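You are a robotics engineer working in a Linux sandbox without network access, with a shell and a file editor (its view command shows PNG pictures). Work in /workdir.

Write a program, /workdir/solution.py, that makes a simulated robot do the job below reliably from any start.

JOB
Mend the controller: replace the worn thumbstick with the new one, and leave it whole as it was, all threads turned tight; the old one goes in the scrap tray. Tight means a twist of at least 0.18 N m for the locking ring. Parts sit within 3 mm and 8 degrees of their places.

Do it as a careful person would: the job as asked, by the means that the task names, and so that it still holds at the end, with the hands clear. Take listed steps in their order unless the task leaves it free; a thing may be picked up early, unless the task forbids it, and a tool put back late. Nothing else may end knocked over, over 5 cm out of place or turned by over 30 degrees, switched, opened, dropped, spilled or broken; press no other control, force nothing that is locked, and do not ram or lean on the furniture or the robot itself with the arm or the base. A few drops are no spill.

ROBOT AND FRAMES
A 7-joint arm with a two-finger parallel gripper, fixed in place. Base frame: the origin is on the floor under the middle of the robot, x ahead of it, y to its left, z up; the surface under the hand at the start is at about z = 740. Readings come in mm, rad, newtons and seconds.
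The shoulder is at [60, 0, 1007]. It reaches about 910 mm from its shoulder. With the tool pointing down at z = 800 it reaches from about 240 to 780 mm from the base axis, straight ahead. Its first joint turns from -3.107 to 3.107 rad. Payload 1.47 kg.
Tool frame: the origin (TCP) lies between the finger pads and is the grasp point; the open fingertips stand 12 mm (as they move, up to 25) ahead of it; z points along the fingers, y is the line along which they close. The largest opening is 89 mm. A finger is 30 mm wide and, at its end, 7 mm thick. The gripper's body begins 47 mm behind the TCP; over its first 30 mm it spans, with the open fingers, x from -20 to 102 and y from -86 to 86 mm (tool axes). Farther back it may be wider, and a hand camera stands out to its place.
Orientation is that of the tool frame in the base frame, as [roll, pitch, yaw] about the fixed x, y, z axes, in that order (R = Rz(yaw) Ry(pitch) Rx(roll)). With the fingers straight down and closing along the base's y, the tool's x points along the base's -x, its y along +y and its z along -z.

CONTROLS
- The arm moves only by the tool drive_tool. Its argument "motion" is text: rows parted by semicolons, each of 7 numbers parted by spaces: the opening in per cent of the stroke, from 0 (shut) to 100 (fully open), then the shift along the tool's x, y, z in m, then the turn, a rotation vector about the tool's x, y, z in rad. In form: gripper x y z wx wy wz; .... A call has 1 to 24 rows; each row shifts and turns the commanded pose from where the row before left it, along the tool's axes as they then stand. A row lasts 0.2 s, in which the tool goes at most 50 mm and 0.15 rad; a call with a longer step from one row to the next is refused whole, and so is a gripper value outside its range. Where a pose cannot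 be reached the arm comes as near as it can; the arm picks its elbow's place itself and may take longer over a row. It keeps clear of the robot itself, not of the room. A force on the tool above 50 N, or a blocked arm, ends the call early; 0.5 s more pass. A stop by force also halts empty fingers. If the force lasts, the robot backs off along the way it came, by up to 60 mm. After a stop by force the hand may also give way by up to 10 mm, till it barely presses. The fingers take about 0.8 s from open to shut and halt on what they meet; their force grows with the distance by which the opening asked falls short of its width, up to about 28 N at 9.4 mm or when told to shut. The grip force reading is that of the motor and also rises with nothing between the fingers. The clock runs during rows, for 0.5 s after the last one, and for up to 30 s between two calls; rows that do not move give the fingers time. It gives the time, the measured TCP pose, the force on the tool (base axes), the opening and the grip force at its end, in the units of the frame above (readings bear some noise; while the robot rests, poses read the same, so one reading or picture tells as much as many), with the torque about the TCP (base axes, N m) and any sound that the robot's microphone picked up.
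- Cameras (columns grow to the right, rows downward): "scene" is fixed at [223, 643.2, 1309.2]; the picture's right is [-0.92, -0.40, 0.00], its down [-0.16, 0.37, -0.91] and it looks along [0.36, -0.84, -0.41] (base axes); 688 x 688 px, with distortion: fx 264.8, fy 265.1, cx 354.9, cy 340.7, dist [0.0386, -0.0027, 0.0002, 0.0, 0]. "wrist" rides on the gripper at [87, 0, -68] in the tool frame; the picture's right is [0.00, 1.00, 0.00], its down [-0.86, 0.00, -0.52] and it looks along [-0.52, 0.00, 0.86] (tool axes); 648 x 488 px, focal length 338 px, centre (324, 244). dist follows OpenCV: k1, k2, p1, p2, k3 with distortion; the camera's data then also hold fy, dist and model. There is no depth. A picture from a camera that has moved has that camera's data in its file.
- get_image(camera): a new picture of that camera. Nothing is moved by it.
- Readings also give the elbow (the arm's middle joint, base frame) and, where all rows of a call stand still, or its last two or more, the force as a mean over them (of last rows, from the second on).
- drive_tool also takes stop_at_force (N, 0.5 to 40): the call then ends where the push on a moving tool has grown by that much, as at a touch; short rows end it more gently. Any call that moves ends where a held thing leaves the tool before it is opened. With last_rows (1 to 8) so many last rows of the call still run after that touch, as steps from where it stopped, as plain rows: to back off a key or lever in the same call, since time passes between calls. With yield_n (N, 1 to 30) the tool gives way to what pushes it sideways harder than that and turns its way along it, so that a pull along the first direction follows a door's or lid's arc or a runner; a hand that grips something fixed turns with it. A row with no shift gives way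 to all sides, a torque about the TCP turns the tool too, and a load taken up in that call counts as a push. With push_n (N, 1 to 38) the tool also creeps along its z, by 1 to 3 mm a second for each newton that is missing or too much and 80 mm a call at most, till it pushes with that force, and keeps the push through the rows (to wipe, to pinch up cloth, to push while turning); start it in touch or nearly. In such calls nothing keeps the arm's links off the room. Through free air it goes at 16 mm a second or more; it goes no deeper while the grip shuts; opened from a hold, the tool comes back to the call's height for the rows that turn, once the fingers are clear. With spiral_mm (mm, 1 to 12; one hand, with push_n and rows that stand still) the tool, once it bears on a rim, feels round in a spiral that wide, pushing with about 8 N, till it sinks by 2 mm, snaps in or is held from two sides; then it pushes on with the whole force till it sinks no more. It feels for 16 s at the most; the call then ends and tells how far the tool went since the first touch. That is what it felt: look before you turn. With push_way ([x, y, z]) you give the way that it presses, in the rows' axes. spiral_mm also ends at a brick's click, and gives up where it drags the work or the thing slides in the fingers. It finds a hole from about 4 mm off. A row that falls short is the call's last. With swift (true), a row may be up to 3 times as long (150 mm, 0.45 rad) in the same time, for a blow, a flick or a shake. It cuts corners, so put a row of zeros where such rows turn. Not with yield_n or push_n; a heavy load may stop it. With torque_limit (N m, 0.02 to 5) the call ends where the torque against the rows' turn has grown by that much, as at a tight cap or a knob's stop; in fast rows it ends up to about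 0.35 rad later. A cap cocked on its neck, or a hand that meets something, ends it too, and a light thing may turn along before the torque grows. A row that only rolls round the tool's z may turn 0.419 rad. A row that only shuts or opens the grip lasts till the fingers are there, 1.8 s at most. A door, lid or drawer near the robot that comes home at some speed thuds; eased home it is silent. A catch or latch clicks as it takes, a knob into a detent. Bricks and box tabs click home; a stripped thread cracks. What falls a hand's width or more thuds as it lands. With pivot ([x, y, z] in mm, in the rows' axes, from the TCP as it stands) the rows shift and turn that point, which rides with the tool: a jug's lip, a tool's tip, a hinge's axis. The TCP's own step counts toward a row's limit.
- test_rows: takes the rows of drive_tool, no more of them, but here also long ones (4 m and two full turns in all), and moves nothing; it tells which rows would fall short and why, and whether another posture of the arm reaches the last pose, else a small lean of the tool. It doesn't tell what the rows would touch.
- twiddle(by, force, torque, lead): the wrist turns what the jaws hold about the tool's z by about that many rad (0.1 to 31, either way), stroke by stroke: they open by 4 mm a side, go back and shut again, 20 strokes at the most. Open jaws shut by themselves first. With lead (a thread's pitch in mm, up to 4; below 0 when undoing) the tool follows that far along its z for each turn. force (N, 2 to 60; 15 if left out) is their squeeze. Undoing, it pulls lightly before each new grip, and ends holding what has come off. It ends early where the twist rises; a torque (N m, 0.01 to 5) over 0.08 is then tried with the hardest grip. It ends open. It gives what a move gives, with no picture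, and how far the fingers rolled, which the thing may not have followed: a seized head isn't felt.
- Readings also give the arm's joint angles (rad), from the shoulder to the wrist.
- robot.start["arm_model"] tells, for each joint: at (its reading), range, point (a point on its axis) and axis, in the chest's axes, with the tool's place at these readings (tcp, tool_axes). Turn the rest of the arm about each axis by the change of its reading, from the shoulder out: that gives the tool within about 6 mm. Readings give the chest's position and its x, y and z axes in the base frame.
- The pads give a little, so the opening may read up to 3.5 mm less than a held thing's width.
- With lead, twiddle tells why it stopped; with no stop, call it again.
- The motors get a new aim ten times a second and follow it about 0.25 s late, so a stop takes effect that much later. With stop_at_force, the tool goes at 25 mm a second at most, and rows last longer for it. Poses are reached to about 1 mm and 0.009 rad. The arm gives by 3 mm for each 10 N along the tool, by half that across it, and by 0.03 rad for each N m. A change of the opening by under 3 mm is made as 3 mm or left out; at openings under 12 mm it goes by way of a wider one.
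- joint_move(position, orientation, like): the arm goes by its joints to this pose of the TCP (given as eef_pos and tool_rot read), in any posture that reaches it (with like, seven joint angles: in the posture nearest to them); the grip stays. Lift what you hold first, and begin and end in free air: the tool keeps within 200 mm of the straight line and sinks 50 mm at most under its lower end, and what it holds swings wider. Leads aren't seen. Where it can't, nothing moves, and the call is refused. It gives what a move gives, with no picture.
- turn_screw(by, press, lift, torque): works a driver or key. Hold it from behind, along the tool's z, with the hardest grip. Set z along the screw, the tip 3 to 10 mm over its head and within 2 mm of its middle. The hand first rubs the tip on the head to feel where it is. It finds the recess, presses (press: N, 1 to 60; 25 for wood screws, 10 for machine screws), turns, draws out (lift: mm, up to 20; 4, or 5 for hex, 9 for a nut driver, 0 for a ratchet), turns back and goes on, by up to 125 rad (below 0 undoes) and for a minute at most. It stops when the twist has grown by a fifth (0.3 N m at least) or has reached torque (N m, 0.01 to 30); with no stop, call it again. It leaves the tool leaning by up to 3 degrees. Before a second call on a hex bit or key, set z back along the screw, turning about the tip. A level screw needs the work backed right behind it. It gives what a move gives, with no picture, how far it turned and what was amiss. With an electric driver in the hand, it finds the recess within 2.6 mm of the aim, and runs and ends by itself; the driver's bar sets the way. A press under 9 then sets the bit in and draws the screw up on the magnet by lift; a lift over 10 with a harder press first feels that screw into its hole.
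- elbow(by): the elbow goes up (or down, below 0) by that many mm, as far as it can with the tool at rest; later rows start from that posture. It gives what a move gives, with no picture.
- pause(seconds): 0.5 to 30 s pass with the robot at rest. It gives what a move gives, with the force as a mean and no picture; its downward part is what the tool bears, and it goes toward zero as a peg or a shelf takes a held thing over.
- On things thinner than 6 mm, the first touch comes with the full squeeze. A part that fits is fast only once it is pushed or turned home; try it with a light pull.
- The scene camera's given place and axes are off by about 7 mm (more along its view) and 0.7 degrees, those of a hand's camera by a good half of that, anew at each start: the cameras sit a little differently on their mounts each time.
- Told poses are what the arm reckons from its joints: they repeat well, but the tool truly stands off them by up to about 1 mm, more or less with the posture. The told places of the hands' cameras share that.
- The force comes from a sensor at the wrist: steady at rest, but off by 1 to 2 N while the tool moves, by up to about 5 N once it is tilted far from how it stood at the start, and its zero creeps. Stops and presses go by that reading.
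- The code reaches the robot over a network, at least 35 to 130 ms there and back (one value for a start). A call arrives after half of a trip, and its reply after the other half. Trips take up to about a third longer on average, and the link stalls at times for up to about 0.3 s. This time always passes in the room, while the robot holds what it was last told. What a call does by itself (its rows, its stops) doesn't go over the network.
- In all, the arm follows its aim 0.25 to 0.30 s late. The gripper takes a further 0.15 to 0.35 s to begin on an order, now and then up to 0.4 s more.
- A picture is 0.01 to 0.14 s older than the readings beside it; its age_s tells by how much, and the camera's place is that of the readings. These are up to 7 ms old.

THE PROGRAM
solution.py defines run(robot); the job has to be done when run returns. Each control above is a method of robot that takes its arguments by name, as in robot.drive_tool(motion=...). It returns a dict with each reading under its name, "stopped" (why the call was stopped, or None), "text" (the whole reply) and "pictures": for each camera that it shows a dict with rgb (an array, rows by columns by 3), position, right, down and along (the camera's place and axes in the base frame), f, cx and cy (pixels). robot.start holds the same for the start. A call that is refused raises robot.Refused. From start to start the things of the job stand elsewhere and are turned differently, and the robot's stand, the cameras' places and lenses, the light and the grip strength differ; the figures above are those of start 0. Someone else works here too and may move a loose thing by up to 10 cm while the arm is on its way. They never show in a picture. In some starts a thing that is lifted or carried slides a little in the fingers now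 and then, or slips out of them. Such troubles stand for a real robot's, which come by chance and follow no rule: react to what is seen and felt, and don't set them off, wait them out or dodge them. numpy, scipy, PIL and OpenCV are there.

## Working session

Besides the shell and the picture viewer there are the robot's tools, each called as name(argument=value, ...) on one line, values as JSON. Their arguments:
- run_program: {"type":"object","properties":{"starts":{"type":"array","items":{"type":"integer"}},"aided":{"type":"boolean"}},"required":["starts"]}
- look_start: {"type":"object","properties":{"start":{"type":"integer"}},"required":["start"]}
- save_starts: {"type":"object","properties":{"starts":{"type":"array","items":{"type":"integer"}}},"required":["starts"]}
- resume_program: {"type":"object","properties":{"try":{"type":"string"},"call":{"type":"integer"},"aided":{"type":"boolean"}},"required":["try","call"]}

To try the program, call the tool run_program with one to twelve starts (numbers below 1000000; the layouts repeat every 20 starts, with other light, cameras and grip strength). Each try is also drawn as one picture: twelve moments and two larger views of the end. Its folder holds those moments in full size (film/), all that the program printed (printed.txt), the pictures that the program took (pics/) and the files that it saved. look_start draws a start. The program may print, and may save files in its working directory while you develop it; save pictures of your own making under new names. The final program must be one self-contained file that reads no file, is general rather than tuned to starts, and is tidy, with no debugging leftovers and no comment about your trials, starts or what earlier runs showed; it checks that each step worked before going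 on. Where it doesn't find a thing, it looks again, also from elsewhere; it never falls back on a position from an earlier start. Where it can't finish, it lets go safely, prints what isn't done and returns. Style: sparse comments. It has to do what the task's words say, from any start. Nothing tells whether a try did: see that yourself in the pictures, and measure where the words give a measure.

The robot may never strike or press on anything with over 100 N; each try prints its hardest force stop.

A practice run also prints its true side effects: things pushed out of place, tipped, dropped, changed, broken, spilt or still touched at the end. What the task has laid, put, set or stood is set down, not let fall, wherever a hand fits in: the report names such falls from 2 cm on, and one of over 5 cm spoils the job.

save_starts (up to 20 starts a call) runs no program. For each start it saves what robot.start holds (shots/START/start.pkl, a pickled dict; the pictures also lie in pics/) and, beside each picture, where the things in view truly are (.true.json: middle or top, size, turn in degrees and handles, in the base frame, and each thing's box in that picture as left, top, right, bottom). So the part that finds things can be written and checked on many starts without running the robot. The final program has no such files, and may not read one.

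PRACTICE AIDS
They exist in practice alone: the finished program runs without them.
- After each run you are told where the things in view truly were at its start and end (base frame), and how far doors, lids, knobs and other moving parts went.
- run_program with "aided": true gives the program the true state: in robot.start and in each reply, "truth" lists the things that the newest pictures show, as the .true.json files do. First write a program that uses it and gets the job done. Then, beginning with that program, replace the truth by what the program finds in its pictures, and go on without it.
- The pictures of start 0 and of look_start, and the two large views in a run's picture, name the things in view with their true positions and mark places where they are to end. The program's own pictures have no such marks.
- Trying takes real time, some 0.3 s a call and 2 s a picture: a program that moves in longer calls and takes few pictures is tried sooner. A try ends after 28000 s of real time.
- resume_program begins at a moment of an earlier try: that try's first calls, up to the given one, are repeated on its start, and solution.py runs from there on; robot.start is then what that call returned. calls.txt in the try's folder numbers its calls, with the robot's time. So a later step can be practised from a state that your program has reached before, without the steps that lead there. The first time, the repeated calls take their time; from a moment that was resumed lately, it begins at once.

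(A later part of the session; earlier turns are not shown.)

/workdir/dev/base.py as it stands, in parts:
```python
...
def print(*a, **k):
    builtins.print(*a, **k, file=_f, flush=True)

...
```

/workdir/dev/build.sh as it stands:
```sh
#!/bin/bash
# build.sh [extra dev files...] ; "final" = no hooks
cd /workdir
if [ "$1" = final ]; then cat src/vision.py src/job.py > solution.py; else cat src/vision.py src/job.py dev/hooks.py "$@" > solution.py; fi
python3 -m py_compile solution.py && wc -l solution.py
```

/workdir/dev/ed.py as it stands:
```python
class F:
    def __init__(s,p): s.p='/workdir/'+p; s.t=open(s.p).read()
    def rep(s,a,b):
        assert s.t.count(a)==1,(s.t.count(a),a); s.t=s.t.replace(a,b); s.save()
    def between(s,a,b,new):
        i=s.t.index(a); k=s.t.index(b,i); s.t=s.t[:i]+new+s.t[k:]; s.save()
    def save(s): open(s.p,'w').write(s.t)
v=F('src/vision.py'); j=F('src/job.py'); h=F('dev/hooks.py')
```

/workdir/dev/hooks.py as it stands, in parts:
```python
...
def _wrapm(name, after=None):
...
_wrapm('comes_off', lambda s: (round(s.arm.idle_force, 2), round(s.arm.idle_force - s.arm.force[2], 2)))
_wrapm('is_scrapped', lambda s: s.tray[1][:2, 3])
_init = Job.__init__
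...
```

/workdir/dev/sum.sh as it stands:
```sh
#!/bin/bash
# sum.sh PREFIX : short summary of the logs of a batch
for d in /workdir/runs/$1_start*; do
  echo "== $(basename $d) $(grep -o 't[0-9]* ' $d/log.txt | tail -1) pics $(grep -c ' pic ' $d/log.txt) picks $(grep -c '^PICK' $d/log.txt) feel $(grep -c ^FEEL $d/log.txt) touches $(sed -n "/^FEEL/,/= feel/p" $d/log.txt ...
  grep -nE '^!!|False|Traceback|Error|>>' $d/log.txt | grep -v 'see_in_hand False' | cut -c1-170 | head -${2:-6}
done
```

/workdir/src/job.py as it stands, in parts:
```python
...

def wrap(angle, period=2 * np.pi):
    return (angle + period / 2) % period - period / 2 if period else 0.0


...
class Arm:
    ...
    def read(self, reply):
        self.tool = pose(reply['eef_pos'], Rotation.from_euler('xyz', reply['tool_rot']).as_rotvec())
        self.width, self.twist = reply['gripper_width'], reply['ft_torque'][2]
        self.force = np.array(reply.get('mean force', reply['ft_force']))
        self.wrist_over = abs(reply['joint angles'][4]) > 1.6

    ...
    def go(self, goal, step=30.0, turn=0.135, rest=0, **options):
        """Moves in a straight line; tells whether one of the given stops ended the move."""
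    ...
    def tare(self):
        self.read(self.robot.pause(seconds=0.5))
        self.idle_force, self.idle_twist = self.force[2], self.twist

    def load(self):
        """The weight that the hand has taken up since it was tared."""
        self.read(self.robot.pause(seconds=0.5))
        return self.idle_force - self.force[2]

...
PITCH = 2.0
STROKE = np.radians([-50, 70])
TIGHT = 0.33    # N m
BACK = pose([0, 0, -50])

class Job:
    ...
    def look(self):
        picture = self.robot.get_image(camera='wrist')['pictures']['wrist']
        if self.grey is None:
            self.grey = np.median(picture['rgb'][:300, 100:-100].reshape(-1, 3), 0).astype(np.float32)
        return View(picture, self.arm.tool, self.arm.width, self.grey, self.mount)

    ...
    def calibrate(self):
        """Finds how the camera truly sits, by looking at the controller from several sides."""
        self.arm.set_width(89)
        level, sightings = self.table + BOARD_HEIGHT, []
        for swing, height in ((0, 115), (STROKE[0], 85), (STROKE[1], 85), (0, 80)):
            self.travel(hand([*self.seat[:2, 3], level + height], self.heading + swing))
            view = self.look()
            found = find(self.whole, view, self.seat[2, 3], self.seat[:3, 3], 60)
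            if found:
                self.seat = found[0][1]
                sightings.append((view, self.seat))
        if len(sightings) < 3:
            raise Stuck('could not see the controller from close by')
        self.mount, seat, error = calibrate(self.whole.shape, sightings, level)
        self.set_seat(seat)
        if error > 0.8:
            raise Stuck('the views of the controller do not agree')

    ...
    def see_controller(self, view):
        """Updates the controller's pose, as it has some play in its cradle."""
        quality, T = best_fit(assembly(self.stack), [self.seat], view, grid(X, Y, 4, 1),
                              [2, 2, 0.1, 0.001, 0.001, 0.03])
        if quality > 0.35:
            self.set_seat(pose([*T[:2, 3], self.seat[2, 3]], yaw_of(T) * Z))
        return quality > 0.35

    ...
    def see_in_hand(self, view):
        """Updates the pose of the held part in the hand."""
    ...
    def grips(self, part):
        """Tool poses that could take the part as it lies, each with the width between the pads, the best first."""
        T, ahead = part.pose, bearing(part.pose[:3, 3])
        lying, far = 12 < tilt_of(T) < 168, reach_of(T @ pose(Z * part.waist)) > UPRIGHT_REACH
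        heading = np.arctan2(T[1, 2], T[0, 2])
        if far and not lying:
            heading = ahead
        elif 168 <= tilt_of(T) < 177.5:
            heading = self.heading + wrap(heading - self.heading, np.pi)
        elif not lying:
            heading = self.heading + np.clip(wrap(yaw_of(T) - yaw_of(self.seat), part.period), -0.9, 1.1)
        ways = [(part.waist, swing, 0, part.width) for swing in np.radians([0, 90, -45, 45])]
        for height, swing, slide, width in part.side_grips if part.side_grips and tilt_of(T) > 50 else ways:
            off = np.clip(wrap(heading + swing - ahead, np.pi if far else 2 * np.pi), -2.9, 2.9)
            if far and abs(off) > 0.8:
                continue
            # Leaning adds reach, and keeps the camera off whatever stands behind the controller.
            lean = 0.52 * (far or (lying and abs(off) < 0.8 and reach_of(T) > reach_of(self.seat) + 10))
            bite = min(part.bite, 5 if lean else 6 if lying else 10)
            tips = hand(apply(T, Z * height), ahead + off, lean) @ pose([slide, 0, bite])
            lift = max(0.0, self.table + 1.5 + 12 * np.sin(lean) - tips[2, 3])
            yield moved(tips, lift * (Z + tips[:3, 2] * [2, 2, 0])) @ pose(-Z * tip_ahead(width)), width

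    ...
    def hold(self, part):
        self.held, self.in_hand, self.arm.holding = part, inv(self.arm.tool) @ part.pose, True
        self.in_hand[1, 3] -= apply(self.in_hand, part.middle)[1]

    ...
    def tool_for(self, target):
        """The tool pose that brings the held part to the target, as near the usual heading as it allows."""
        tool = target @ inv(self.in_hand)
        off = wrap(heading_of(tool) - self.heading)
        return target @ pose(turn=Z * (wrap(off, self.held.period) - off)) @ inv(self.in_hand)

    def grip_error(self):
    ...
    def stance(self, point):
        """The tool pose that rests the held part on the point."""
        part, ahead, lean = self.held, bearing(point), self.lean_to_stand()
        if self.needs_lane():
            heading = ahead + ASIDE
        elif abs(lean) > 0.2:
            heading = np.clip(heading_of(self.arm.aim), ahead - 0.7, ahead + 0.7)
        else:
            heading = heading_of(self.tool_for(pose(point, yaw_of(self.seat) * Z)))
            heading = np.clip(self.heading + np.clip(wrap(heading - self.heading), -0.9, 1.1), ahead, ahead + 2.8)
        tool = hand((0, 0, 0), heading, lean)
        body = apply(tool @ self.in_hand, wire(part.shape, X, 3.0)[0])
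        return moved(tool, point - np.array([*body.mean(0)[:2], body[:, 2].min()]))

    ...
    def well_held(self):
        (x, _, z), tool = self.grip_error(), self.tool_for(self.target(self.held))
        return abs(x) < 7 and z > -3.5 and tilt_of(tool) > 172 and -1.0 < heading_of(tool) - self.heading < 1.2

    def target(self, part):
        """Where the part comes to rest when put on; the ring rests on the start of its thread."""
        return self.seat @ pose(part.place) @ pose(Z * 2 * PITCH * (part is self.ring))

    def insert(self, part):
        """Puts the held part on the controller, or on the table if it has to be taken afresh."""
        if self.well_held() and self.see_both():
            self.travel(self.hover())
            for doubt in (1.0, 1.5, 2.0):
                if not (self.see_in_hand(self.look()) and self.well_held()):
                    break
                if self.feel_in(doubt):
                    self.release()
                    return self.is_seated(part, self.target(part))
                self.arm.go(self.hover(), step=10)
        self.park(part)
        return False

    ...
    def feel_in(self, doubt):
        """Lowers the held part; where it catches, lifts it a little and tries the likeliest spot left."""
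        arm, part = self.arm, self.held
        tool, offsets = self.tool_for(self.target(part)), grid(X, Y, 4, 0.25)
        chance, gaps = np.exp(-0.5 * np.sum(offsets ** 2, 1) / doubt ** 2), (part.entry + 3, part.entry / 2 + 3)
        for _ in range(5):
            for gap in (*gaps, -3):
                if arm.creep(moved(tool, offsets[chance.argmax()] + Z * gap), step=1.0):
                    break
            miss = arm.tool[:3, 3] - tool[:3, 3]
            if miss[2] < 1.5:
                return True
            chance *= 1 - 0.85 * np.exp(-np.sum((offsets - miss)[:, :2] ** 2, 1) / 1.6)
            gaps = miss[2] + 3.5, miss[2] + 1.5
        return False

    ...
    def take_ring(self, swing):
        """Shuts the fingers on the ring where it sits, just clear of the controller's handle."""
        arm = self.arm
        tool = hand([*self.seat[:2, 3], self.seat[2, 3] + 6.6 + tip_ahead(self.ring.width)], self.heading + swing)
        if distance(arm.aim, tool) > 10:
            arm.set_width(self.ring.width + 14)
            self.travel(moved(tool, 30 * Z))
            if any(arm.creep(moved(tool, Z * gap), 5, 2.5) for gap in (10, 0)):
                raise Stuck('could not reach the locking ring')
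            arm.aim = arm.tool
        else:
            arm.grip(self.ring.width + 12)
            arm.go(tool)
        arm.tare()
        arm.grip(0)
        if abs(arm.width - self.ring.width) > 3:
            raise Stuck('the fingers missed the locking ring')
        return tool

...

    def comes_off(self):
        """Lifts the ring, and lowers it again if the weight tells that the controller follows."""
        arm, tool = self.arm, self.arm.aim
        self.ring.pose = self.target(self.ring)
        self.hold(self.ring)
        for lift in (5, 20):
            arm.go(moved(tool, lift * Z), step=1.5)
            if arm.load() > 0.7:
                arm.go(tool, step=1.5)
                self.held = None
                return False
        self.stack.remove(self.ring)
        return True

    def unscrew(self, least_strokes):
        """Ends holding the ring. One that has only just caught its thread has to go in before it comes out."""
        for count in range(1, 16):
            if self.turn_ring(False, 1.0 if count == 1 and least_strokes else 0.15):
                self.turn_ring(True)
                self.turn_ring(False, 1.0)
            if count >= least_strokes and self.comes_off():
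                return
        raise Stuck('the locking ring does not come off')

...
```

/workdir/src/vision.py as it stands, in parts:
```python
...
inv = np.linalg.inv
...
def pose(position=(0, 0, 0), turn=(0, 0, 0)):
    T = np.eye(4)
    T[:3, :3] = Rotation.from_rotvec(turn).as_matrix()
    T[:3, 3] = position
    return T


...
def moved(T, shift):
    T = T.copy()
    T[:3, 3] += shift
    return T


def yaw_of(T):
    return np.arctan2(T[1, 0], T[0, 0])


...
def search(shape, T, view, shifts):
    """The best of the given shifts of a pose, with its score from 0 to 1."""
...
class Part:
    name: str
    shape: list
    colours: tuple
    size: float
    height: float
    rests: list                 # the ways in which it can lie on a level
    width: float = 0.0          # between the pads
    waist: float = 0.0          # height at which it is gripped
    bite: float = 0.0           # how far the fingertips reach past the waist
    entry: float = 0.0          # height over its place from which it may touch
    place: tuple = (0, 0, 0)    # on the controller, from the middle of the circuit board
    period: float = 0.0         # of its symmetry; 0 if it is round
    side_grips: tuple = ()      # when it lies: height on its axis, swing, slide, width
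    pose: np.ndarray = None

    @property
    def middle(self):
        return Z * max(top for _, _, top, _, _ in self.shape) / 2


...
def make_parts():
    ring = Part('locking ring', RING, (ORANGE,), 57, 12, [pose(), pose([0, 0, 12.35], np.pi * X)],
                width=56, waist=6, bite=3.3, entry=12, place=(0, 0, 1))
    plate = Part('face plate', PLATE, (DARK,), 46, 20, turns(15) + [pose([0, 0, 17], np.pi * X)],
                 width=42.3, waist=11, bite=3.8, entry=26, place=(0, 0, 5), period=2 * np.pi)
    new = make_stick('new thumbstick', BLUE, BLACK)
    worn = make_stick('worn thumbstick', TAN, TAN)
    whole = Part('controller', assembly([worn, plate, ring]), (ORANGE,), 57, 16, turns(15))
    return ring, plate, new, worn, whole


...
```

```bash
cd /workdir/dev && python3 - <<'E'
from ed import *
j.rep('''def wrap(angle, period=2 * np.pi):
    return (angle + period / 2) % period - period / 2 if period else 0.0
''','''def wrap(angle, period=2 * np.pi, about=0.0):
    return (angle - about + period / 2) % period - period / 2 + about if period else 0.0
''')
j.rep('''STROKE = np.radians([-50, 70])
''','''STROKE = np.radians([-50, 70])
SWING = np.array([-0.9, 1.1])   # how far the hand may turn from its usual heading with a part in it
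''')
j.rep('''            heading = self.heading + np.clip(wrap(yaw_of(T) - yaw_of(self.seat), part.period), -0.9, 1.1)
''','''            heading = self.heading + np.clip(wrap(yaw_of(T) - yaw_of(self.seat), part.period, SWING.mean()), *SWING)
''')
j.rep('''        return target @ pose(turn=Z * (wrap(off, self.held.period) - off)) @ inv(self.in_hand)
''','''        return target @ pose(turn=Z * (wrap(off, self.held.period, SWING.mean()) - off)) @ inv(self.in_hand)
''')
j.rep('''np.clip(wrap(heading - self.heading), -0.9, 1.1), ahead, ahead + 2.8)''','''np.clip(wrap(heading - self.heading), *SWING), ahead, ahead + 2.8)''')
j.rep('''                if not (self.see_in_hand(self.look()) and self.well_held()):
                    break
                if self.feel_in(doubt):
''','''                view = self.look()
                if not (self.see_in_hand(view) and self.well_held()):
                    break
                self.see_controller(view)
                if self.feel_in(doubt):
''')
j.rep('''        for _ in range(5):
            for gap in (*gaps, -3):''','''        arm.tare()
        for _ in range(5):
            for gap in (*gaps, -3):''')
j.rep('''            if miss[2] < 1.5:
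                return True
''','''            if miss[2] < 1.5 or (part is self.ring and self.on_thread(arm.tool, 5)):
                return True
''')
j.between('''    def comes_off(self):''','''    def unscrew(self''','''    def on_thread(self, tool, lift):
        """Lifts the ring from the tool pose, and lowers it again if the weight tells that the controller follows."""
        self.arm.go(moved(tool, lift * Z), step=1.5)
        if self.arm.load() < 0.7:
            return False
        self.arm.go(tool, step=1.5)
        return True

    def comes_off(self):
        tool, self.ring.pose = self.arm.aim, self.target(self.ring)
        self.hold(self.ring)
        if any(self.on_thread(tool, lift) for lift in (5, 20)):
            self.held = None
            return False
        self.stack.remove(self.ring)
        return True

''')
h.rep('''_wrapm('is_scrapped\'''','''_wrapm('on_thread', lambda s, t, l: (l, round(s.arm.idle_force, 2), round(s.arm.idle_force - s.arm.force[2], 2)))
_wrapm('is_scrapped\'''')
E
cd .. && grep -n "def feel_in" -A22 src/job.py; grep -n "comes_off" dev/hooks.py; grep -n -B3 -A30 "FEEL_IN" runs/042_start314/log.txt | grep -n "1.7\|FEEL\|feel" | head
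```

```text
547:    def feel_in(self, doubt):
548-        """Lowers the held part; where it catches, lifts it a little and tries the likeliest spot left."""
549-        arm, part = self.arm, self.held
550-        tool, offsets = self.tool_for(self.target(part)), grid(X, Y, 4, 0.25)
551-        chance, gaps = np.exp(-0.5 * np.sum(offsets ** 2, 1) / doubt ** 2), (part.entry + 3, part.entry / 2 + 3)
552-        arm.tare()
553-        for _ in range(5):
554-            for gap in (*gaps, -3):
555-                if arm.creep(moved(tool, offsets[chance.argmax()] + Z * gap), step=1.0):
556-                    break
557-            miss = arm.tool[:3, 3] - tool[:3, 3]
558-            if miss[2] < 1.5 or (part is self.ring and self.on_thread(arm.tool, 5)):
559-                return True
560-            chance *= 1 - 0.85 * np.exp(-np.sum((offsets - miss)[:, :2] ** 2, 1) / 1.6)
561-            gaps = miss[2] + 3.5, miss[2] + 1.5
562-        return False
563-
564-    def is_seated(self, part, target):
565-        view = self.look()
566-        view.screens.append((assembly([p for p in self.stack if p is not part]), self.seat))
567-        guess = target @ pose(turn=Z * wrap(yaw_of(part.pose) - yaw_of(target), part.period))
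568-        quality, T = best_fit(part.shape, [moved(guess, Z * z) for z in (0, 3, 6)], view, grid(X, Y, 4, 1),
569-                              [2, 2, 3, 0.03, 0.03, 0.05])
67:_wrapm('comes_off', lambda s: (round(s.arm.idle_force, 2), round(s.arm.idle_force - s.arm.force[2], 2)))
4:165:FEEL_IN
6:167-   #125 t217 [677.2, 197.7, 816.1] [3.119, -0.009, 1.595] e [-0.1 -0.3  0.8] F [-0.3, 0.0, -0.1] T [0.01, -0.04, 0.0] w 15.1 q [ 0.4  0.8 -0.1  1.4  0.1  1.  -1.3] stop_at_force=3.0 
7:168-   #126 t219 [677.3, 197.8, 813.1] [3.119, -0.009, 1.595] e [-0.  -0.3  7.3] F [-0.4, 0.1, 0.4] T [-0.02, -0.06, 0.0] w 15.1 q [ 0.4  0.8 -0.1  1.4  0.1  1.  -1.3] stop_at_force=3.0 STOP stopped in row 5: touche
8:169-   #127 t220 [676.9, 199.0, 817.0] [3.124, -0.002, 1.595] e [-0.1  0.2  0.4] F [-0.4, 0.4, 0.1] T [-0.05, -0.06, -0.01] w 15.1 q [ 0.4  0.8 -0.1  1.4  0.1  1.  -1.3] stop_at_force=3.0 
9:170-   #128 t221 [677.8, 199.1, 814.2] [3.117, 0.004, 1.586] e [ 0.8  0.3 -0.4] F [-0.1, 0.1, 0.0] T [-0.02, -0.01, -0.01] w 15.1 q [ 0.4  0.8 -0.1  1.4  0.1  1.  -1.3] stop_at_force=3.0 
10:171-   #129 t223 [677.4, 198.9, 812.3] [3.117, 0.004, 1.586] e [0.4 0.1 6.5] F [0.9, 0.3, 1.0] T [0.01, -0.06, -0.01] w 15.1 q [ 0.4  0.8 -0.1  1.4  0.1  1.  -1.3] stop_at_force=3.0 STOP stopped in row 5: touche
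11:172-   #130 t224 [675.6, 197.9, 815.7] [3.119, -0.009, 1.595] e [-0.6  0.4 -0.1] F [-0.2, -0.2, -0.1] T [0.03, -0.03, -0.01] w 15.1 q [ 0.4  0.7 -0.1  1.4  0.1  1.  -1.3] stop_at_force=3.0 
12:173-   #131 t225 [676.4, 197.0, 813.9] [3.124, -0.002, 1.595] e [ 0.1 -0.5  0.1] F [-0.4, 0.1, 0.2] T [-0.01, -0.06, 0.0] w 15.1 q [ 0.4  0.8 -0.1  1.4  0.1  1.  -1.3] stop_at_force=3.0 
13:174-   #132 t227 [676.7, 197.2, 812.9] [3.124, -0.002, 1.595] e [ 0.5 -0.3  7.1] F [-0.3, 0.1, 0.5] T [0.01, -0.02, -0.01] w 15.1 q [ 0.4  0.8 -0.1  1.4  0.1  1.  -1.3] stop_at_force=3.0 STOP stopped in row 5: touche
14:175-   #133 t228 [678.4, 197.1, 816.6] [3.124, -0.002, 1.585] e [-0.1 -0.6  0.2] F [-0.3, 0.2, 0.1] T [-0.02, -0.04, -0.01] w 15.1 q [ 0.4  0.8 -0.1  1.4  0.1  1.  -1.3] stop_at_force=3.0 
```

```bash
cd /workdir && cat > dev/x_high.py <<'E'
# the ring is believed to sit higher in the hand than it does, and the first aim is off
_fi = Job.feel_in
def _feel(s, doubt):
    if s.held is s.ring:
        keep = s.in_hand
        s.in_hand = moved(s.in_hand, [1.3 * (doubt == 1.0), 0, -2.5])
        try: return _fi(s, doubt)
        finally: s.in_hand = keep
    return _fi(s, doubt)
Job.feel_in = _feel
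E
dev/build.sh dev/x_high.py
```

```text
1300 solution.py
```

run_program(starts=[314,318,202,201,312,208], aided=true)

```text
start 314: the program ran to its end; ended at 416 s after 245 calls; force stops 0; side effects: none; picture: runs/043_start314/film.png
truly, at the start (base frame, mm): new thumbstick middle [670.0, 332.0, 759.0], turned -78.0 degrees; face plate middle [675.0, 200.0, 784.0], turned -90.0 degrees; locking ring middle [675.0, 200.0, 777.0], turned -90.0 degrees; worn thumbstick middle [680.0, 200.0, 785.0], turned -90.0 degrees; scrap tray top [675.0, -20.0, 744.0], turned -90.0 degrees; scrap tray middle [675.0, -20.0, 752.0], turned -90.0 degrees; controller body middle [637.0, 200.0, 763.0], turned -90.0 degrees
truly, at the end (base frame, mm): new thumbstick middle [679.0, 200.0, 785.0], turned -92.0 degrees; face plate middle [674.0, 200.0, 784.0], turned -91.0 degrees; locking ring middle [674.0, 199.0, 777.0], turned -51.0 degrees; worn thumbstick middle [672.0, -21.0, 759.0], turned -89.0 degrees; scrap tray top [675.0, -20.0, 744.0], turned -90.0 degrees; scrap tray middle [675.0, -20.0, 752.0], turned -90.0 degrees; controller body middle [636.0, 201.0, 763.0], turned -92.0 degrees
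The controller is mended.

start 318: the program ran to its end; ended at 415 s after 233 calls; force stops 0; side effects: none; picture: runs/043_start318/film.png
truly, at the start (base frame, mm): new thumbstick middle [653.0, 331.0, 759.0], turned -46.0 degrees; face plate middle [625.0, 200.0, 784.0], turned -90.0 degrees; locking ring middle [625.0, 200.0, 777.0], turned -90.0 degrees; worn thumbstick middle [630.0, 200.0, 785.0], turned -90.0 degrees; scrap tray top [625.0, -20.0, 744.0], turned -90.0 degrees; controller body middle [587.0, 200.0, 763.0], turned -90.0 degrees; scrap tray middle [625.0, -20.0, 752.0], turned -90.0 degrees; spares tray middle [653.0, 331.0, 746.0], turned -52.0 degrees; leaflet middle [846.0, 184.0, 873.0], turned -93.0 degrees
truly, at the end (base frame, mm): new thumbstick middle [631.0, 199.0, 785.0], turned -92.0 degrees; face plate middle [626.0, 199.0, 784.0], turned -92.0 degrees; locking ring middle [625.0, 199.0, 777.0], turned -53.0 degrees; worn thumbstick middle [625.0, -21.0, 759.0], turned -89.0 degrees; scrap tray top [625.0, -20.0, 744.0], turned -90.0 degrees; scrap tray middle [625.0, -20.0, 752.0], turned -90.0 degrees; controller body middle [588.0, 201.0, 763.0], turned -92.0 degrees; leaflet middle [846.0, 184.0, 873.0], turned -93.0 degrees
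The controller is mended.

start 202: the program ran to its end; ended at 457 s after 255 calls; force stops 0; side effects: none; picture: runs/043_start202/film.png
truly, at the start (base frame, mm): new thumbstick middle [614.0, 376.0, 759.0], turned -75.0 degrees; face plate middle [725.0, 200.0, 784.0], turned -90.0 degrees; locking ring middle [725.0, 200.0, 777.0], turned -90.0 degrees; worn thumbstick middle [730.0, 200.0, 785.0], turned -90.0 degrees; scrap tray top [725.0, -20.0, 744.0], turned -90.0 degrees; controller body middle [687.0, 200.0, 763.0], turned -90.0 degrees; scrap tray middle [725.0, -20.0, 752.0], turned -90.0 degrees; spares tray middle [614.0, 376.0, 746.0], turned -81.0 degrees
truly, at the end (base frame, mm): new thumbstick middle [729.0, 199.0, 785.0], turned -92.0 degrees; face plate middle [724.0, 199.0, 784.0], turned -92.0 degrees; locking ring middle [724.0, 199.0, 777.0], turned -48.0 degrees; worn thumbstick middle [726.0, -23.0, 759.0], turned -89.0 degrees; scrap tray top [725.0, -20.0, 744.0], turned -90.0 degrees; scrap tray middle [725.0, -20.0, 752.0], turned -90.0 degrees; controller body middle [686.0, 201.0, 763.0], turned -92.0 degrees
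The controller is mended.

start 201: the program ran to its end; ended at 430 s after 254 calls; force stops 0; side effects: none; picture: runs/043_start201/film.png
truly, at the start (base frame, mm): new thumbstick middle [687.0, 368.0, 759.0], turned -49.0 degrees; face plate middle [675.0, 200.0, 784.0], turned -90.0 degrees; locking ring middle [675.0, 200.0, 777.0], turned -90.0 degrees; worn thumbstick middle [680.0, 200.0, 785.0], turned -90.0 degrees; scrap tray top [675.0, -20.0, 744.0], turned -90.0 degrees
truly, at the end (base frame, mm): new thumbstick middle [680.0, 199.0, 785.0], turned -92.0 degrees; face plate middle [675.0, 199.0, 784.0], turned -92.0 degrees; locking ring middle [675.0, 199.0, 777.0], turned -51.0 degrees; worn thumbstick middle [674.0, -22.0, 759.0], turned -81.0 degrees; scrap tray top [675.0, -20.0, 744.0], turned -90.0 degrees; scrap tray middle [675.0, -20.0, 752.0], turned -90.0 degrees; controller body middle [637.0, 201.0, 763.0], turned -92.0 degrees
The controller is mended.

start 312: the program ran to its end; ended at 471 s after 267 calls; force stops 0; side effects: none; picture: runs/043_start312/film.png
truly, at the start (base frame, mm): new thumbstick middle [733.0, 445.0, 759.0], turned -55.0 degrees; face plate middle [675.0, 200.0, 784.0], turned -90.0 degrees; locking ring middle [675.0, 200.0, 777.0], turned -90.0 degrees; worn thumbstick middle [680.0, 200.0, 785.0], turned -90.0 degrees; scrap tray top [675.0, -20.0, 744.0], turned -90.0 degrees; controller body middle [637.0, 200.0, 763.0], turned -90.0 degrees
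truly, at the end (base frame, mm): new thumbstick middle [680.0, 199.0, 785.0], turned -92.0 degrees; face plate middle [675.0, 199.0, 784.0], turned -92.0 degrees; locking ring middle [675.0, 199.0, 777.0], turned -53.0 degrees; worn thumbstick middle [676.0, -22.0, 759.0], turned -90.0 degrees; scrap tray top [675.0, -20.0, 744.0], turned -90.0 degrees; scrap tray middle [675.0, -20.0, 752.0], turned -90.0 degrees; controller body middle [637.0, 201.0, 763.0], turned -92.0 degrees
The controller is mended.

start 208: the program ran to its end; ended at 543 s after 340 calls; force stops 0; side effects: none; picture: runs/043_start208/film.png
truly, at the start (base frame, mm): new thumbstick middle [606.0, 402.0, 759.0], turned -110.0 degrees; face plate middle [625.0, 200.0, 784.0], turned -90.0 degrees; locking ring middle [625.0, 200.0, 777.0], turned -90.0 degrees; worn thumbstick middle [630.0, 200.0, 785.0], turned -90.0 degrees; scrap tray top [625.0, -20.0, 744.0], turned -90.0 degrees; scrap tray middle [625.0, -20.0, 752.0], turned -90.0 degrees; controller body middle [587.0, 200.0, 763.0], turned -90.0 degrees
truly, at the end (base frame, mm): new thumbstick middle [630.0, 199.0, 785.0], turned -92.0 degrees; face plate middle [625.0, 199.0, 784.0], turned -92.0 degrees; locking ring middle [625.0, 199.0, 777.0], turned -50.0 degrees; worn thumbstick middle [624.0, -21.0, 759.0], turned -89.0 degrees; scrap tray top [625.0, -20.0, 744.0], turned -90.0 degrees; scrap tray middle [625.0, -20.0, 752.0], turned -90.0 degrees; controller body middle [587.0, 201.0, 763.0], turned -92.0 degrees
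The controller is mended.
```

```bash
cd /workdir && dev/sum.sh 043 0; for d in runs/043_*; do echo $d; grep -E "^FEEL|on_thread|= feel|is_seated|^INSERT|^PICK|^PARK" $d/log.txt | sed -n '/INSERT locking/,$p' | cut -c1-130; done
```

```text
== 043_start201 t430  pics 39 picks 7 feel 3 touches 4 hunts 0 | The controller is mended. 
== 043_start202 t457  pics 40 picks 6 feel 3 touches 4 hunts 1 | The controller is mended. 
== 043_start208 t544  pics 54 picks 9 feel 6 touches 14 hunts 0 | The controller is mended. 
== 043_start312 t471  pics 39 picks 7 feel 3 touches 7 hunts 0 | The controller is mended. 
== 043_start314 t416  pics 35 picks 6 feel 3 touches 6 hunts 0 | The controller is mended. 
== 043_start318 t415  pics 35 picks 6 feel 3 touches 4 hunts 0 | The controller is mended. 
runs/043_start201
INSERT locking ring
FEEL_IN
  on_thread False [] (5, np.float64(-0.21), np.float64(0.63))
  on_thread True [] (5, np.float64(-0.21), np.float64(0.29))
 = feel_in True
  is_seated locking ring True [0.96] ('[-0.9 -1.1 -0.1] y-0.0 t1.0', 'ERR [ 0.8 -0.4  0.1] yaw 0.0 tilt 1.0/0')
  is_seated locking ring True [0.88] ('[ 0.1 -1.2  0.1] y-0.0 t0.9', 'ERR [ 0.8 -0.2  0.3] yaw 0.0 tilt 0.9/0')
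runs/043_start202
INSERT locking ring
FEEL_IN
  on_thread False [] (5, np.float64(-0.25), np.float64(0.1))
  on_thread True [] (5, np.float64(-0.25), np.float64(0.45))
 = feel_in True
  is_seated locking ring True [0.98] ('[-0.6 -0.5  0. ] y-0.0 t0.3', 'ERR [-0.7  0.1 -0.3] yaw 0.0 tilt 0.3/0')
  is_seated locking ring True [0.99] ('[-0.5 -0.8 -0.4] y0.0 t0.8', 'ERR [-0.6 -0.1 -0.7] yaw 0.0 tilt 0.8/0')
runs/043_start208
INSERT locking ring
FEEL_IN
  on_thread False [] (5, np.float64(-0.45), np.float64(0.17))
  on_thread False [] (5, np.float64(-0.45), np.float64(0.1))
  on_thread False [] (5, np.float64(-0.45), np.float64(0.05))
  on_thread False [] (5, np.float64(-0.45), np.float64(0.14))
  on_thread False [] (5, np.float64(-0.45), np.float64(0.08))
 = feel_in False
PARK locking ring
PICK locking ring
INSERT locking ring
FEEL_IN
  on_thread True [] (5, np.float64(-0.45), np.float64(0.55))
 = feel_in True
  is_seated locking ring True [0.98] ('[ 0.2 -0.4  0.7] y0.0 t1.5', 'ERR [ 0.4 -0.9  0.9] yaw 0.0 tilt 1.5/0')
  is_seated locking ring True [0.94] ('[ 0.  -0.5  0.6] y-0.0 t0.2', 'ERR [0.2 0.2 0.8] yaw 0.0 tilt 0.2/0')
runs/043_start312
INSERT locking ring
FEEL_IN
  on_thread False [] (5, np.float64(-0.24), np.float64(-0.04))
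  on_thread False [] (5, np.float64(-0.24), np.float64(0.16))
  on_thread False [] (5, np.float64(-0.24), np.float64(0.04))
  on_thread False [] (5, np.float64(-0.24), np.float64(0.15))
  on_thread True [] (5, np.float64(-0.24), np.float64(0.46))
 = feel_in True
  is_seated locking ring True [0.93] ('[-0.5  0.1  0.4] y-0.0 t1.2', 'ERR [ 0.9 -0.7  0.7] yaw 0.0 tilt 1.2/0')
  is_seated locking ring True [0.91] ('[-0.1 -0.7  0. ] y-0.0 t0.6', 'ERR [ 0.3 -1.4  0.3] yaw 0.0 tilt 0.6/0')
runs/043_start314
INSERT locking ring
FEEL_IN
  on_thread False [] (5, np.float64(-0.08), np.float64(-0.12))
  on_thread False [] (5, np.float64(-0.08), np.float64(-0.16))
  on_thread False [] (5, np.float64(-0.08), np.float64(0.1))
  on_thread True [] (5, np.float64(-0.08), np.float64(0.02))
 = feel_in True
  is_seated locking ring True [0.98] ('[-0.   0.5  0.6] y0.0 t1.4', 'ERR [0.2 0.5 1.3] yaw 0.0 tilt 1.4/0')
  is_seated locking ring True [0.98] ('[-1.3 -0.4 -0.3] y-0.0 t1.8', 'ERR [-0.9  0.6  0.4] yaw 0.0 tilt 1.8/0')
runs/043_start318
INSERT locking ring
FEEL_IN
  on_thread True [] (5, np.float64(-0.18), np.float64(0.22))
 = feel_in True
  is_seated locking ring True [0.99] ('[-0.1 -0.7 -0.1] y-0.0 t0.8', 'ERR [-0.1 -0.5  0.2] yaw 0.0 tilt 0.8/0')
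  is_seated locking ring True [0.9] ('[-0.4 -1.8  0.3] y-0.0 t0.4', 'ERR [ 0.6 -0.5  0.6] yaw 0.0 tilt 0.4/0')
```

```bash
cd /workdir && sed -n '/INSERT locking/,/^SCREW/p' runs/043_start201/log.txt | sed 's/ q \[[^]]*\]//' | cut -c1-190; echo; grep -vE "^   #" runs/043_start208/log.txt | cut -c1-170 | sed -n '/PICK new/,$p'; grep -h -B3 "on_thread True" runs/043*/log.txt | grep seconds | sed 's/ q \[[^]]*\]//' | awk -F'F' '{print $2}' | cut -c1-25 | tr '\n' ' '
```

```text
INSERT locking ring
   #178 t290 [575.1, 69.8, 851.7] [3.134, 0.002, 1.576] e [-1.1 -0.5 -0.3] F [-0.2, -0.6, -0.1] T [0.09, -0.01, 0.01] w 56.4 
   #179 t291 [676.2, 164.3, 854.5] [3.133, 0.002, 1.576] e [-0.1 -0.4  0.5] F [-0.4, 0.0, 0.1] T [0.02, -0.04, 0.01] w 56.4 
   #180 pic 34
  see_in_hand True [0.8] (array([ 0.7, -0.1, -0.2]), array([-0.5,  0.7]), 'ERR [ 0.3 -1.  -0.6] yaw 0.0 tilt 0.4/0')
  see_controller True [0.79] ('[675.4 200.2 770. ] y2.3 t0.0', [637.0, 200.0, 763.0], -89.0)
   #181 t292 [674.9, 199.4, 852.8] [3.122, 0.01, 1.583] e [-0.4 -0.2  0.8] F [-0.4, -0.7, 0.2] T [0.12, -0.06, 0.01] w 56.4 
   #182 t294 [675.2, 199.5, 821.7] [3.122, 0.009, 1.583] e [-0.1 -0.2  1.4] F [-0.4, -0.3, -0.3] T [0.05, -0.06, 0.02] w 56.4 
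   #183 pic 35
  see_in_hand True [0.94] (array([ 0.6,  0.2, -0.3]), array([-0.7,  0.7]), 'ERR [ 0.8 -1.1 -0.3] yaw 0.0 tilt 0.5/1')
  see_controller True [0.88] ('[675.7 199.9 770. ] y2.1 t0.0', [637.0, 200.0, 763.0], -89.0)
FEEL_IN
   #184 t295 [675.1, 199.6, 821.4] [3.122, 0.009, 1.583] e [-0.2 -0.1  1.1] F [-0.27, -0.41, -0.21] T [0.06, -0.04, 0.01] w 56.4 seconds=0.5 
   #185 t297 [675.5, 197.4, 811.4] [3.133, 0.009, 1.574] e [ 0.2 -0.8 -0.3] F [-0.4, -0.4, 0.1] T [0.08, -0.06, 0.01] w 56.4 stop_at_force=3.0 
   #186 t299 [675.3, 198.7, 805.6] [3.133, 0.009, 1.583] e [ 0.   0.6 -0.1] F [-0.2, -0.5, 0.0] T [0.1, -0.02, 0.01] w 56.4 stop_at_force=3.0 
   #187 t302 [675.5, 198.2, 799.3] [3.131, 0.017, 1.583] e [0.3 0.  5.6] F [0.1, -0.4, 0.7] T [0.11, -0.06, 0.01] w 56.4 stop_at_force=3.0 STOP stopped in row 10: touch
   #188 t303 [674.8, 198.2, 803.4] [3.131, 0.017, 1.583] e [-0.7  0.  -0.9] F [-0.3, -0.2, -0.8] T [0.09, -0.08, 0.0] w 56.4 
   #189 t304 [674.9, 198.2, 803.7] [3.129, 0.017, 1.583] e [-0.6  0.  -0.6] F [-0.22, -0.22, -0.84] T [0.06, -0.1, 0.01] w 56.4 seconds=0.5 
  on_thread False [] (5, np.float64(-0.21), np.float64(0.63))
   #190 t305 [675.0, 198.1, 802.9] [3.129, 0.019, 1.574] e [0.5 0.2 0.1] F [-0.3, -0.5, -1.0] T [0.1, -0.08, 0.0] w 56.4 stop_at_force=3.0 
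   #191 t306 [674.3, 197.8, 800.6] [3.127, 0.009, 1.581] e [-0.2 -0.2 -0.2] F [0.2, -0.4, -1.0] T [0.12, -0.01, 0.0] w 56.4 stop_at_force=3.0 
   #192 t308 [674.7, 198.2, 799.2] [3.129, 0.009, 1.581] e [0.2 0.3 5.5] F [0.5, -0.2, 0.6] T [0.07, 0.07, 0.0] w 56.4 stop_at_force=3.0 STOP stopped in row 6: touche
   #193 t309 [674.5, 197.8, 803.3] [3.128, 0.009, 1.583] e [-0.2 -0.4 -0.9] F [-0.1, -0.3, -1.1] T [0.06, -0.04, 0.01] w 56.4 
   #194 t310 [674.5, 197.7, 803.7] [3.128, 0.009, 1.583] e [-0.2 -0.5 -0.5] F [-0.11, -0.26, -1.2] T [0.04, -0.05, 0.0] w 56.4 seconds=0.5 
   #195 t312 [674.6, 198.1, 799.1] [3.129, 0.009, 1.583] e [-0.1 -0.1 -0.1] F [-0.5, -0.6, -0.5] T [0.11, -0.04, 0.03] w 56.4 
  on_thread True [] (5, np.float64(-0.21), np.float64(0.29))
 = feel_in True
   #196 t313 [674.6, 198.1, 799.1] [3.129, 0.009, 1.583] e [-0.1 -0.1 -0.1] F [-0.35, -0.6, 0.04] T [0.12, -0.06, 0.02] w 70.8 
   #197 t314 [673.3, 197.9, 849.2] [3.129, 0.009, 1.583] e [-0.8 -0.7  0. ] F [-0.3, -0.8, 0.1] T [0.13, -0.04, 0.01] w 70.8 
   #198 pic 36
  is_seated locking ring True [0.96] ('[-0.9 -1.1 -0.1] y-0.0 t1.0', 'ERR [ 0.8 -0.4  0.1] yaw 0.0 tilt 1.0/0')
 = insert True
SCREW_ON

PICK new thumbstick
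  see new thumbstick True [1.0] ('[606.2 400.3 742.1] y70.1 t1.0', 'ERR [ 0.  -1.9 -2.3] yaw 0.1 tilt 1.0/0')
  reach_down  [] 1.1
  see new thumbstick True [0.99] ('[606.3 400.8 743.2] y69.8 t0.7', 'ERR [ 0.3 -1.4 -1.2] yaw -0.2 tilt 0.7/0')
  hold new thumbstick  [] (array([ 0.3, -0. , -1.3]), 'ERR [ 0.2 -0.7 -0.4] yaw -0.2 tilt 0.7/1')
INSERT new thumbstick
  see_in_hand True [0.91] (array([ 0.5,  0.1, -1.2]), array([0.2, 0.1]), 'ERR [ 0.2 -1.  -0.4] yaw -0.3 tilt 0.3/1')
  see_controller True [0.78] ('[625.4 199.2 770. ] y0.3 t0.0', [587.0, 199.0, 763.0], -89.0)
  see_in_hand True [0.9] (array([ 0.7,  0. , -1.2]), array([0.8, 0.5]), 'ERR [-0.1 -1.1 -0.6] yaw -0.4 tilt 1.0/1')
  see_controller True [0.84] ('[624.8 199.1 770. ] y-0.1 t0.0', [587.0, 199.0, 763.0], -89.0)
FEEL_IN
 = feel_in False
  see_in_hand False [0.49, 0.59] (array([ 0.7,  0. , -1.2]), array([0.8, 0.5]), 'ERR [ 0.4 -1.1 -1.4] yaw -18.0 tilt 0.4/1')
PARK new thumbstick
  see_in_hand True [0.59, 0.59] (array([ 0.4,  0.1, -1.5]), array([1.1, 2.2]), 'ERR [ 0.3 -0.9 -1. ] yaw -12.6 tilt 2.5/1')
  see new thumbstick True [0.99] ('[420.4 191.6 739. ] y101.0 t0.6', 'ERR [ 0.5 -1.5 -1.4] yaw -1.0 tilt 0.6/0')
 = park True
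 = insert False
PICK new thumbstick
  see new thumbstick True [0.99] ('[420.8 192.  739.1] y102.0 t0.4', 'ERR [ 0.8 -1.1 -1.3] yaw -0.0 tilt 0.4/0')
  reach_down  [] 0.5
  see new thumbstick True [0.98] ('[420.6 192.  739.8] y102.2 t0.8', 'ERR [ 0.6 -1.2 -0.6] yaw 0.2 tilt 0.8/0')
  hold new thumbstick  [] (array([-0.2, -0. , -1.5]), 'ERR [ 0.7 -1.  -0.4] yaw 0.2 tilt 0.8/0')
INSERT new thumbstick
  see_in_hand True [0.87] (array([ 0.1, -0.1, -1.4]), array([-0.2, -0.2]), 'ERR [ 0.2 -1.4 -0.9] yaw -0.0 tilt 0.8/1')
  see_controller True [0.78] ('[625.2 198.9 770. ] y-0.1 t0.0', [587.0, 199.0, 763.0], -90.0)
  see_in_hand True [0.86] (array([ 0.1,  0.3, -1.2]), array([-0.7,  0.2]), 'ERR [ 0.9 -1.2 -1. ] yaw -0.0 tilt 0.6/0')
  see_controller True [0.91] ('[625.2 199.2 770. ] y0.0 t0.0', [587.0, 199.0, 763.0], -90.0)
FEEL_IN
 = feel_in True
  is_seated new thumbstick False [0.91] ('[0.2 1.4 2.4] y0.7 t0.7', 'ERR [0.6 0.7 2.4] yaw 0.7 tilt 0.7/0')
 = insert False
PICK new thumbstick
  see new thumbstick True [0.93] ('[630.3 199.8 771.2] y1.0 t0.7', 'ERR [ 0.4 -0.1  0.8] yaw 1.0 tilt 0.7/0')
  reach_down  [] 0.7
  see new thumbstick True [0.89] ('[630.2 199.6 770.1] y1.4 t0.4', 'ERR [ 0.2 -0.3 -0.3] yaw 1.4 tilt 0.4/0')
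  hold new thumbstick  [] (array([-0.2, -0. ,  0.5]), 'ERR [ 0.2 -0.3 -0.3] yaw 1.4 tilt 0.4/0')
INSERT new thumbstick
  see_in_hand True [0.95] (array([-0.9,  0.4,  0.1]), array([-0.4, -0.1]), 'ERR [ 0.3 -0.4 -0.5] yaw 0.6 tilt 0.4/0')
  see_controller True [0.81] ('[625.5 198.9 770. ] y-0.2 t0.0', [587.0, 199.0, 763.0], -90.0)
  see_in_hand True [0.96] (array([-0.7,  0.2,  0.4]), array([-1.2, -0. ]), 'ERR [ 0.3 -0.4 -0.3] yaw 0.4 tilt 1.2/0')
  see_controller True [0.86] ('[625.3 199.  770. ] y0.4 t0.0', [587.0, 199.0, 763.0], -90.0)
FEEL_IN
 = feel_in True
  is_seated new thumbstick True [0.94] ('[0.  0.4 0.3] y0.8 t0.3', 'ERR [ 0.4 -0.6  0.3] yaw 1.2 tilt 0.3/0')
 = insert True
PICK face plate
  see face plate True [0.89, 0.89] ('[498.6 330.1 740.1] y1.6 t0.3', 'ERR [ 0.6 -0.9  0.1] yaw -0.4 tilt 0.3/0')
  reach_down  [] 0.4
  see face plate True [0.87, 0.89] ('[498.7 329.3 739.8] y-0.1 t1.0', 'ERR [ 0.6 -1.8 -0.2] yaw -2.1 tilt 1.0/0')
  hold face plate  [] (array([-0.5, -0. ,  0. ]), 'ERR [ 0.1 -1.6 -0. ] yaw -2.1 tilt 1.0/0')
INSERT face plate
  see_in_hand True [0.74, 0.75] (array([-0.6,  0. , -0. ]), array([ 0. , -0.9]), 'ERR [ 0.2 -1.6 -0.2] yaw -1.3 tilt 0.8/0')
  see_controller True [0.6] ('[625.4 199.  770. ] y0.0 t0.0', [587.0, 199.0, 763.0], -90.0)
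  see_in_hand True [0.93] (array([-0.2, -0. ,  0.4]), array([-0.1, -0.8]), 'ERR [ 0.5 -1.3 -0. ] yaw -0.8 tilt 0.3/1')
  see_controller True [0.91] ('[625.2 198.8 770. ] y-0.5 t0.0', [587.0, 199.0, 763.0], -90.0)
FEEL_IN
 = feel_in True
  is_seated face plate True [0.82] ('[ 0.6 -0.1 -1.1] y1.1 t0.5', 'ERR [ 0.7 -1.4 -1.1] yaw 0.6 tilt 0.5/0')
 = insert True
PICK locking ring
  see locking ring True [0.93] ('[507.8  70.1 739.6] y-69.9 t0.3', 'ERR [-0.2 -0.9 -0.2] yaw 0.0 tilt 0.3/0')
  reach_down  [] 1.0
  see locking ring True [0.95] ('[507.7  70.7 740.5] y-66.5 t0.0', 'ERR [-0.3 -0.3  0.7] yaw 0.0 tilt 0.0/0')
  hold locking ring  [] (array([-0.1, -0. ,  0.1]), 'ERR [ 0.3 -0.8  0.2] yaw 0.0 tilt 0.0/0')
INSERT locking ring
  see_in_hand True [0.8] (array([-0.1, -0.1,  0.1]), array([-0. ,  0.1]), 'ERR [ 0.5 -0.3 -0.4] yaw 0.0 tilt 0.2/0')
  see_controller True [0.79] ('[625.6 199.  770. ] y0.0 t0.0', [587.0, 199.0, 763.0], -90.0)
  see_in_hand True [0.98] (array([-0.1, -0.2,  0.1]), array([-0.3,  0. ]), 'ERR [ 0.5 -0.5 -0.6] yaw 0.0 tilt 0.4/0')
  see_controller True [0.85] ('[625.3 198.8 770. ] y0.4 t0.0', [587.0, 199.0, 763.0], -90.0)
FEEL_IN
  on_thread False [] (5, np.float64(-0.45), np.float64(0.17))
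  on_thread False [] (5, np.float64(-0.45), np.float64(0.1))
  on_thread False [] (5, np.float64(-0.45), np.float64(0.05))
  on_thread False [] (5, np.float64(-0.45), np.float64(0.14))
  on_thread False [] (5, np.float64(-0.45), np.float64(0.08))
 = feel_in False
  see_in_hand True [0.98] (array([-0.1, -0.1,  0.1]), array([-10.1,   0.7]), 'ERR [-0.  -0.5  0.1] yaw 0.0 tilt 10.0/10')
PARK locking ring
  see_in_hand True [1.0] (array([ 0.1, -0.2,  0.3]), array([-9.8,  0.6]), 'ERR [ 0.5 -0.8 -0.3] yaw 0.0 tilt 0.8/1')
  see locking ring True [0.97] ('[512.7  70.8 740.5] y-65.3 t0.3', 'ERR [ 0.8 -0.2  0.7] yaw 0.0 tilt 0.3/0')
 = park True
 = insert False
PICK locking ring
  see locking ring True [0.96] ('[512.7  70.9 740.5] y-62.1 t0.3', 'ERR [ 0.7 -0.1  0.7] yaw 0.0 tilt 0.3/0')
  reach_down  [] 0.8
  see locking ring True [0.92] ('[512.4  71.2 740.9] y-57.9 t0.0', 'ERR [0.4 0.2 1.1] yaw 0.0 tilt 0.0/0')
  hold locking ring  [] (array([-0.5, -0. ,  1.4]), 'ERR [ 0.1 -0.7  0.2] yaw 0.0 tilt 0.0/0')
INSERT locking ring
  see_in_hand True [0.79] (array([-0.1,  0.1,  1.9]), array([-0.,  0.]), 'ERR [ 0.1 -1.1 -0.7] yaw 0.0 tilt 0.2/0')
  see_controller True [0.83] ('[625.5 199.6 770. ] y0.5 t0.0', [587.0, 200.0, 763.0], -89.0)
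  see_in_hand True [0.96] (array([-0.3,  0. ,  1.7]), array([-0.3,  0.1]), 'ERR [ 0.4 -0.6 -0.8] yaw 0.0 tilt 0.4/0')
  see_controller True [0.86] ('[625.2 199.7 770. ] y0.5 t0.0', [587.0, 200.0, 763.0], -89.0)
FEEL_IN
  on_thread True [] (5, np.float64(-0.45), np.float64(0.55))
 = feel_in True
  is_seated locking ring True [0.98] ('[ 0.2 -0.4  0.7] y0.0 t1.5', 'ERR [ 0.4 -0.9  0.9] yaw 0.0 tilt 1.5/0')
 = insert True
SCREW_ON
 = screw_on True
TIGHTEN
 = tighten True
  is_seated locking ring True [0.94] ('[ 0.  -0.5  0.6] y-0.0 t0.2', 'ERR [0.2 0.2 0.8] yaw 0.0 tilt 0.2/0')
  is_scrapped True [] [626. -22.]
WITHDRAW
cpu 13
 [-0.11, -0.26, -1.2] T [  [0.0, 0.04, -1.55] T [-0  [-0.12, 0.29, -1.76] T [  [0.49, 0.12, -1.4] T [-0  [-0.43, 0.06, -1.21] T [  [0.31, -0.56, -1.16] T [ 
```

```bash
cd /workdir && python3 - <<'E'
import glob,re,numpy as np
on=[];off=[]
for f in glob.glob('runs/04[123]_*/log.txt'):
    if '042_start314' in f: continue
    L=open(f).read().split('\n')
    for i,l in enumerate(L):
        if l.startswith('  comes_off'):
            idle=float(re.search(r'float64\(([-\d.]+)',l)[1]); k=i-1; P=[]
            while not ('torque_limit' in L[k]):
                if 'seconds' in L[k]: P.append(round(idle-float(re.search(r'F \[[^,]*,[^,]*,([^\]]*)\]',L[k])[1]),2))
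                k-=1
            (off if 'True' in l else on).append(P[::-1])
print('on',on); print('off',np.sort(np.array(off),0).T)
E
```

```text
on []
off [[-0.06 -0.05 -0.01  0.01  0.01  0.04  0.04  0.04  0.05  0.07  0.1   0.1
   0.13  0.13  0.14  0.18  0.22  0.22  0.23  0.23  0.25  0.26  0.28  0.29
   0.29  0.36  0.36  0.4   0.47]
 [-0.35 -0.19 -0.07 -0.03  0.02  0.04  0.04  0.05  0.08  0.08  0.12  0.12
   0.13  0.13  0.13  0.14  0.15  0.17  0.17  0.18  0.19  0.2   0.23  0.25
   0.27  0.3   0.35  0.36  0.46]]
```

```bash
cd /workdir/dev && python3 - <<'E'
from ed import *
j.rep('if miss[2] < 1.5 or (part is self.ring','if miss[2] < part.slack or (part is self.ring')
v.rep('''    place: tuple = (0, 0, 0) ''','''    slack: float = 1.5          # height over its place up to which it counts as in
    place: tuple = (0, 0, 0) ''')
v.rep('bite=3.3, entry=12, place','bite=3.3, entry=12, slack=3, place')
E
cd .. && dev/build.sh
```

```text
1291 solution.py
```

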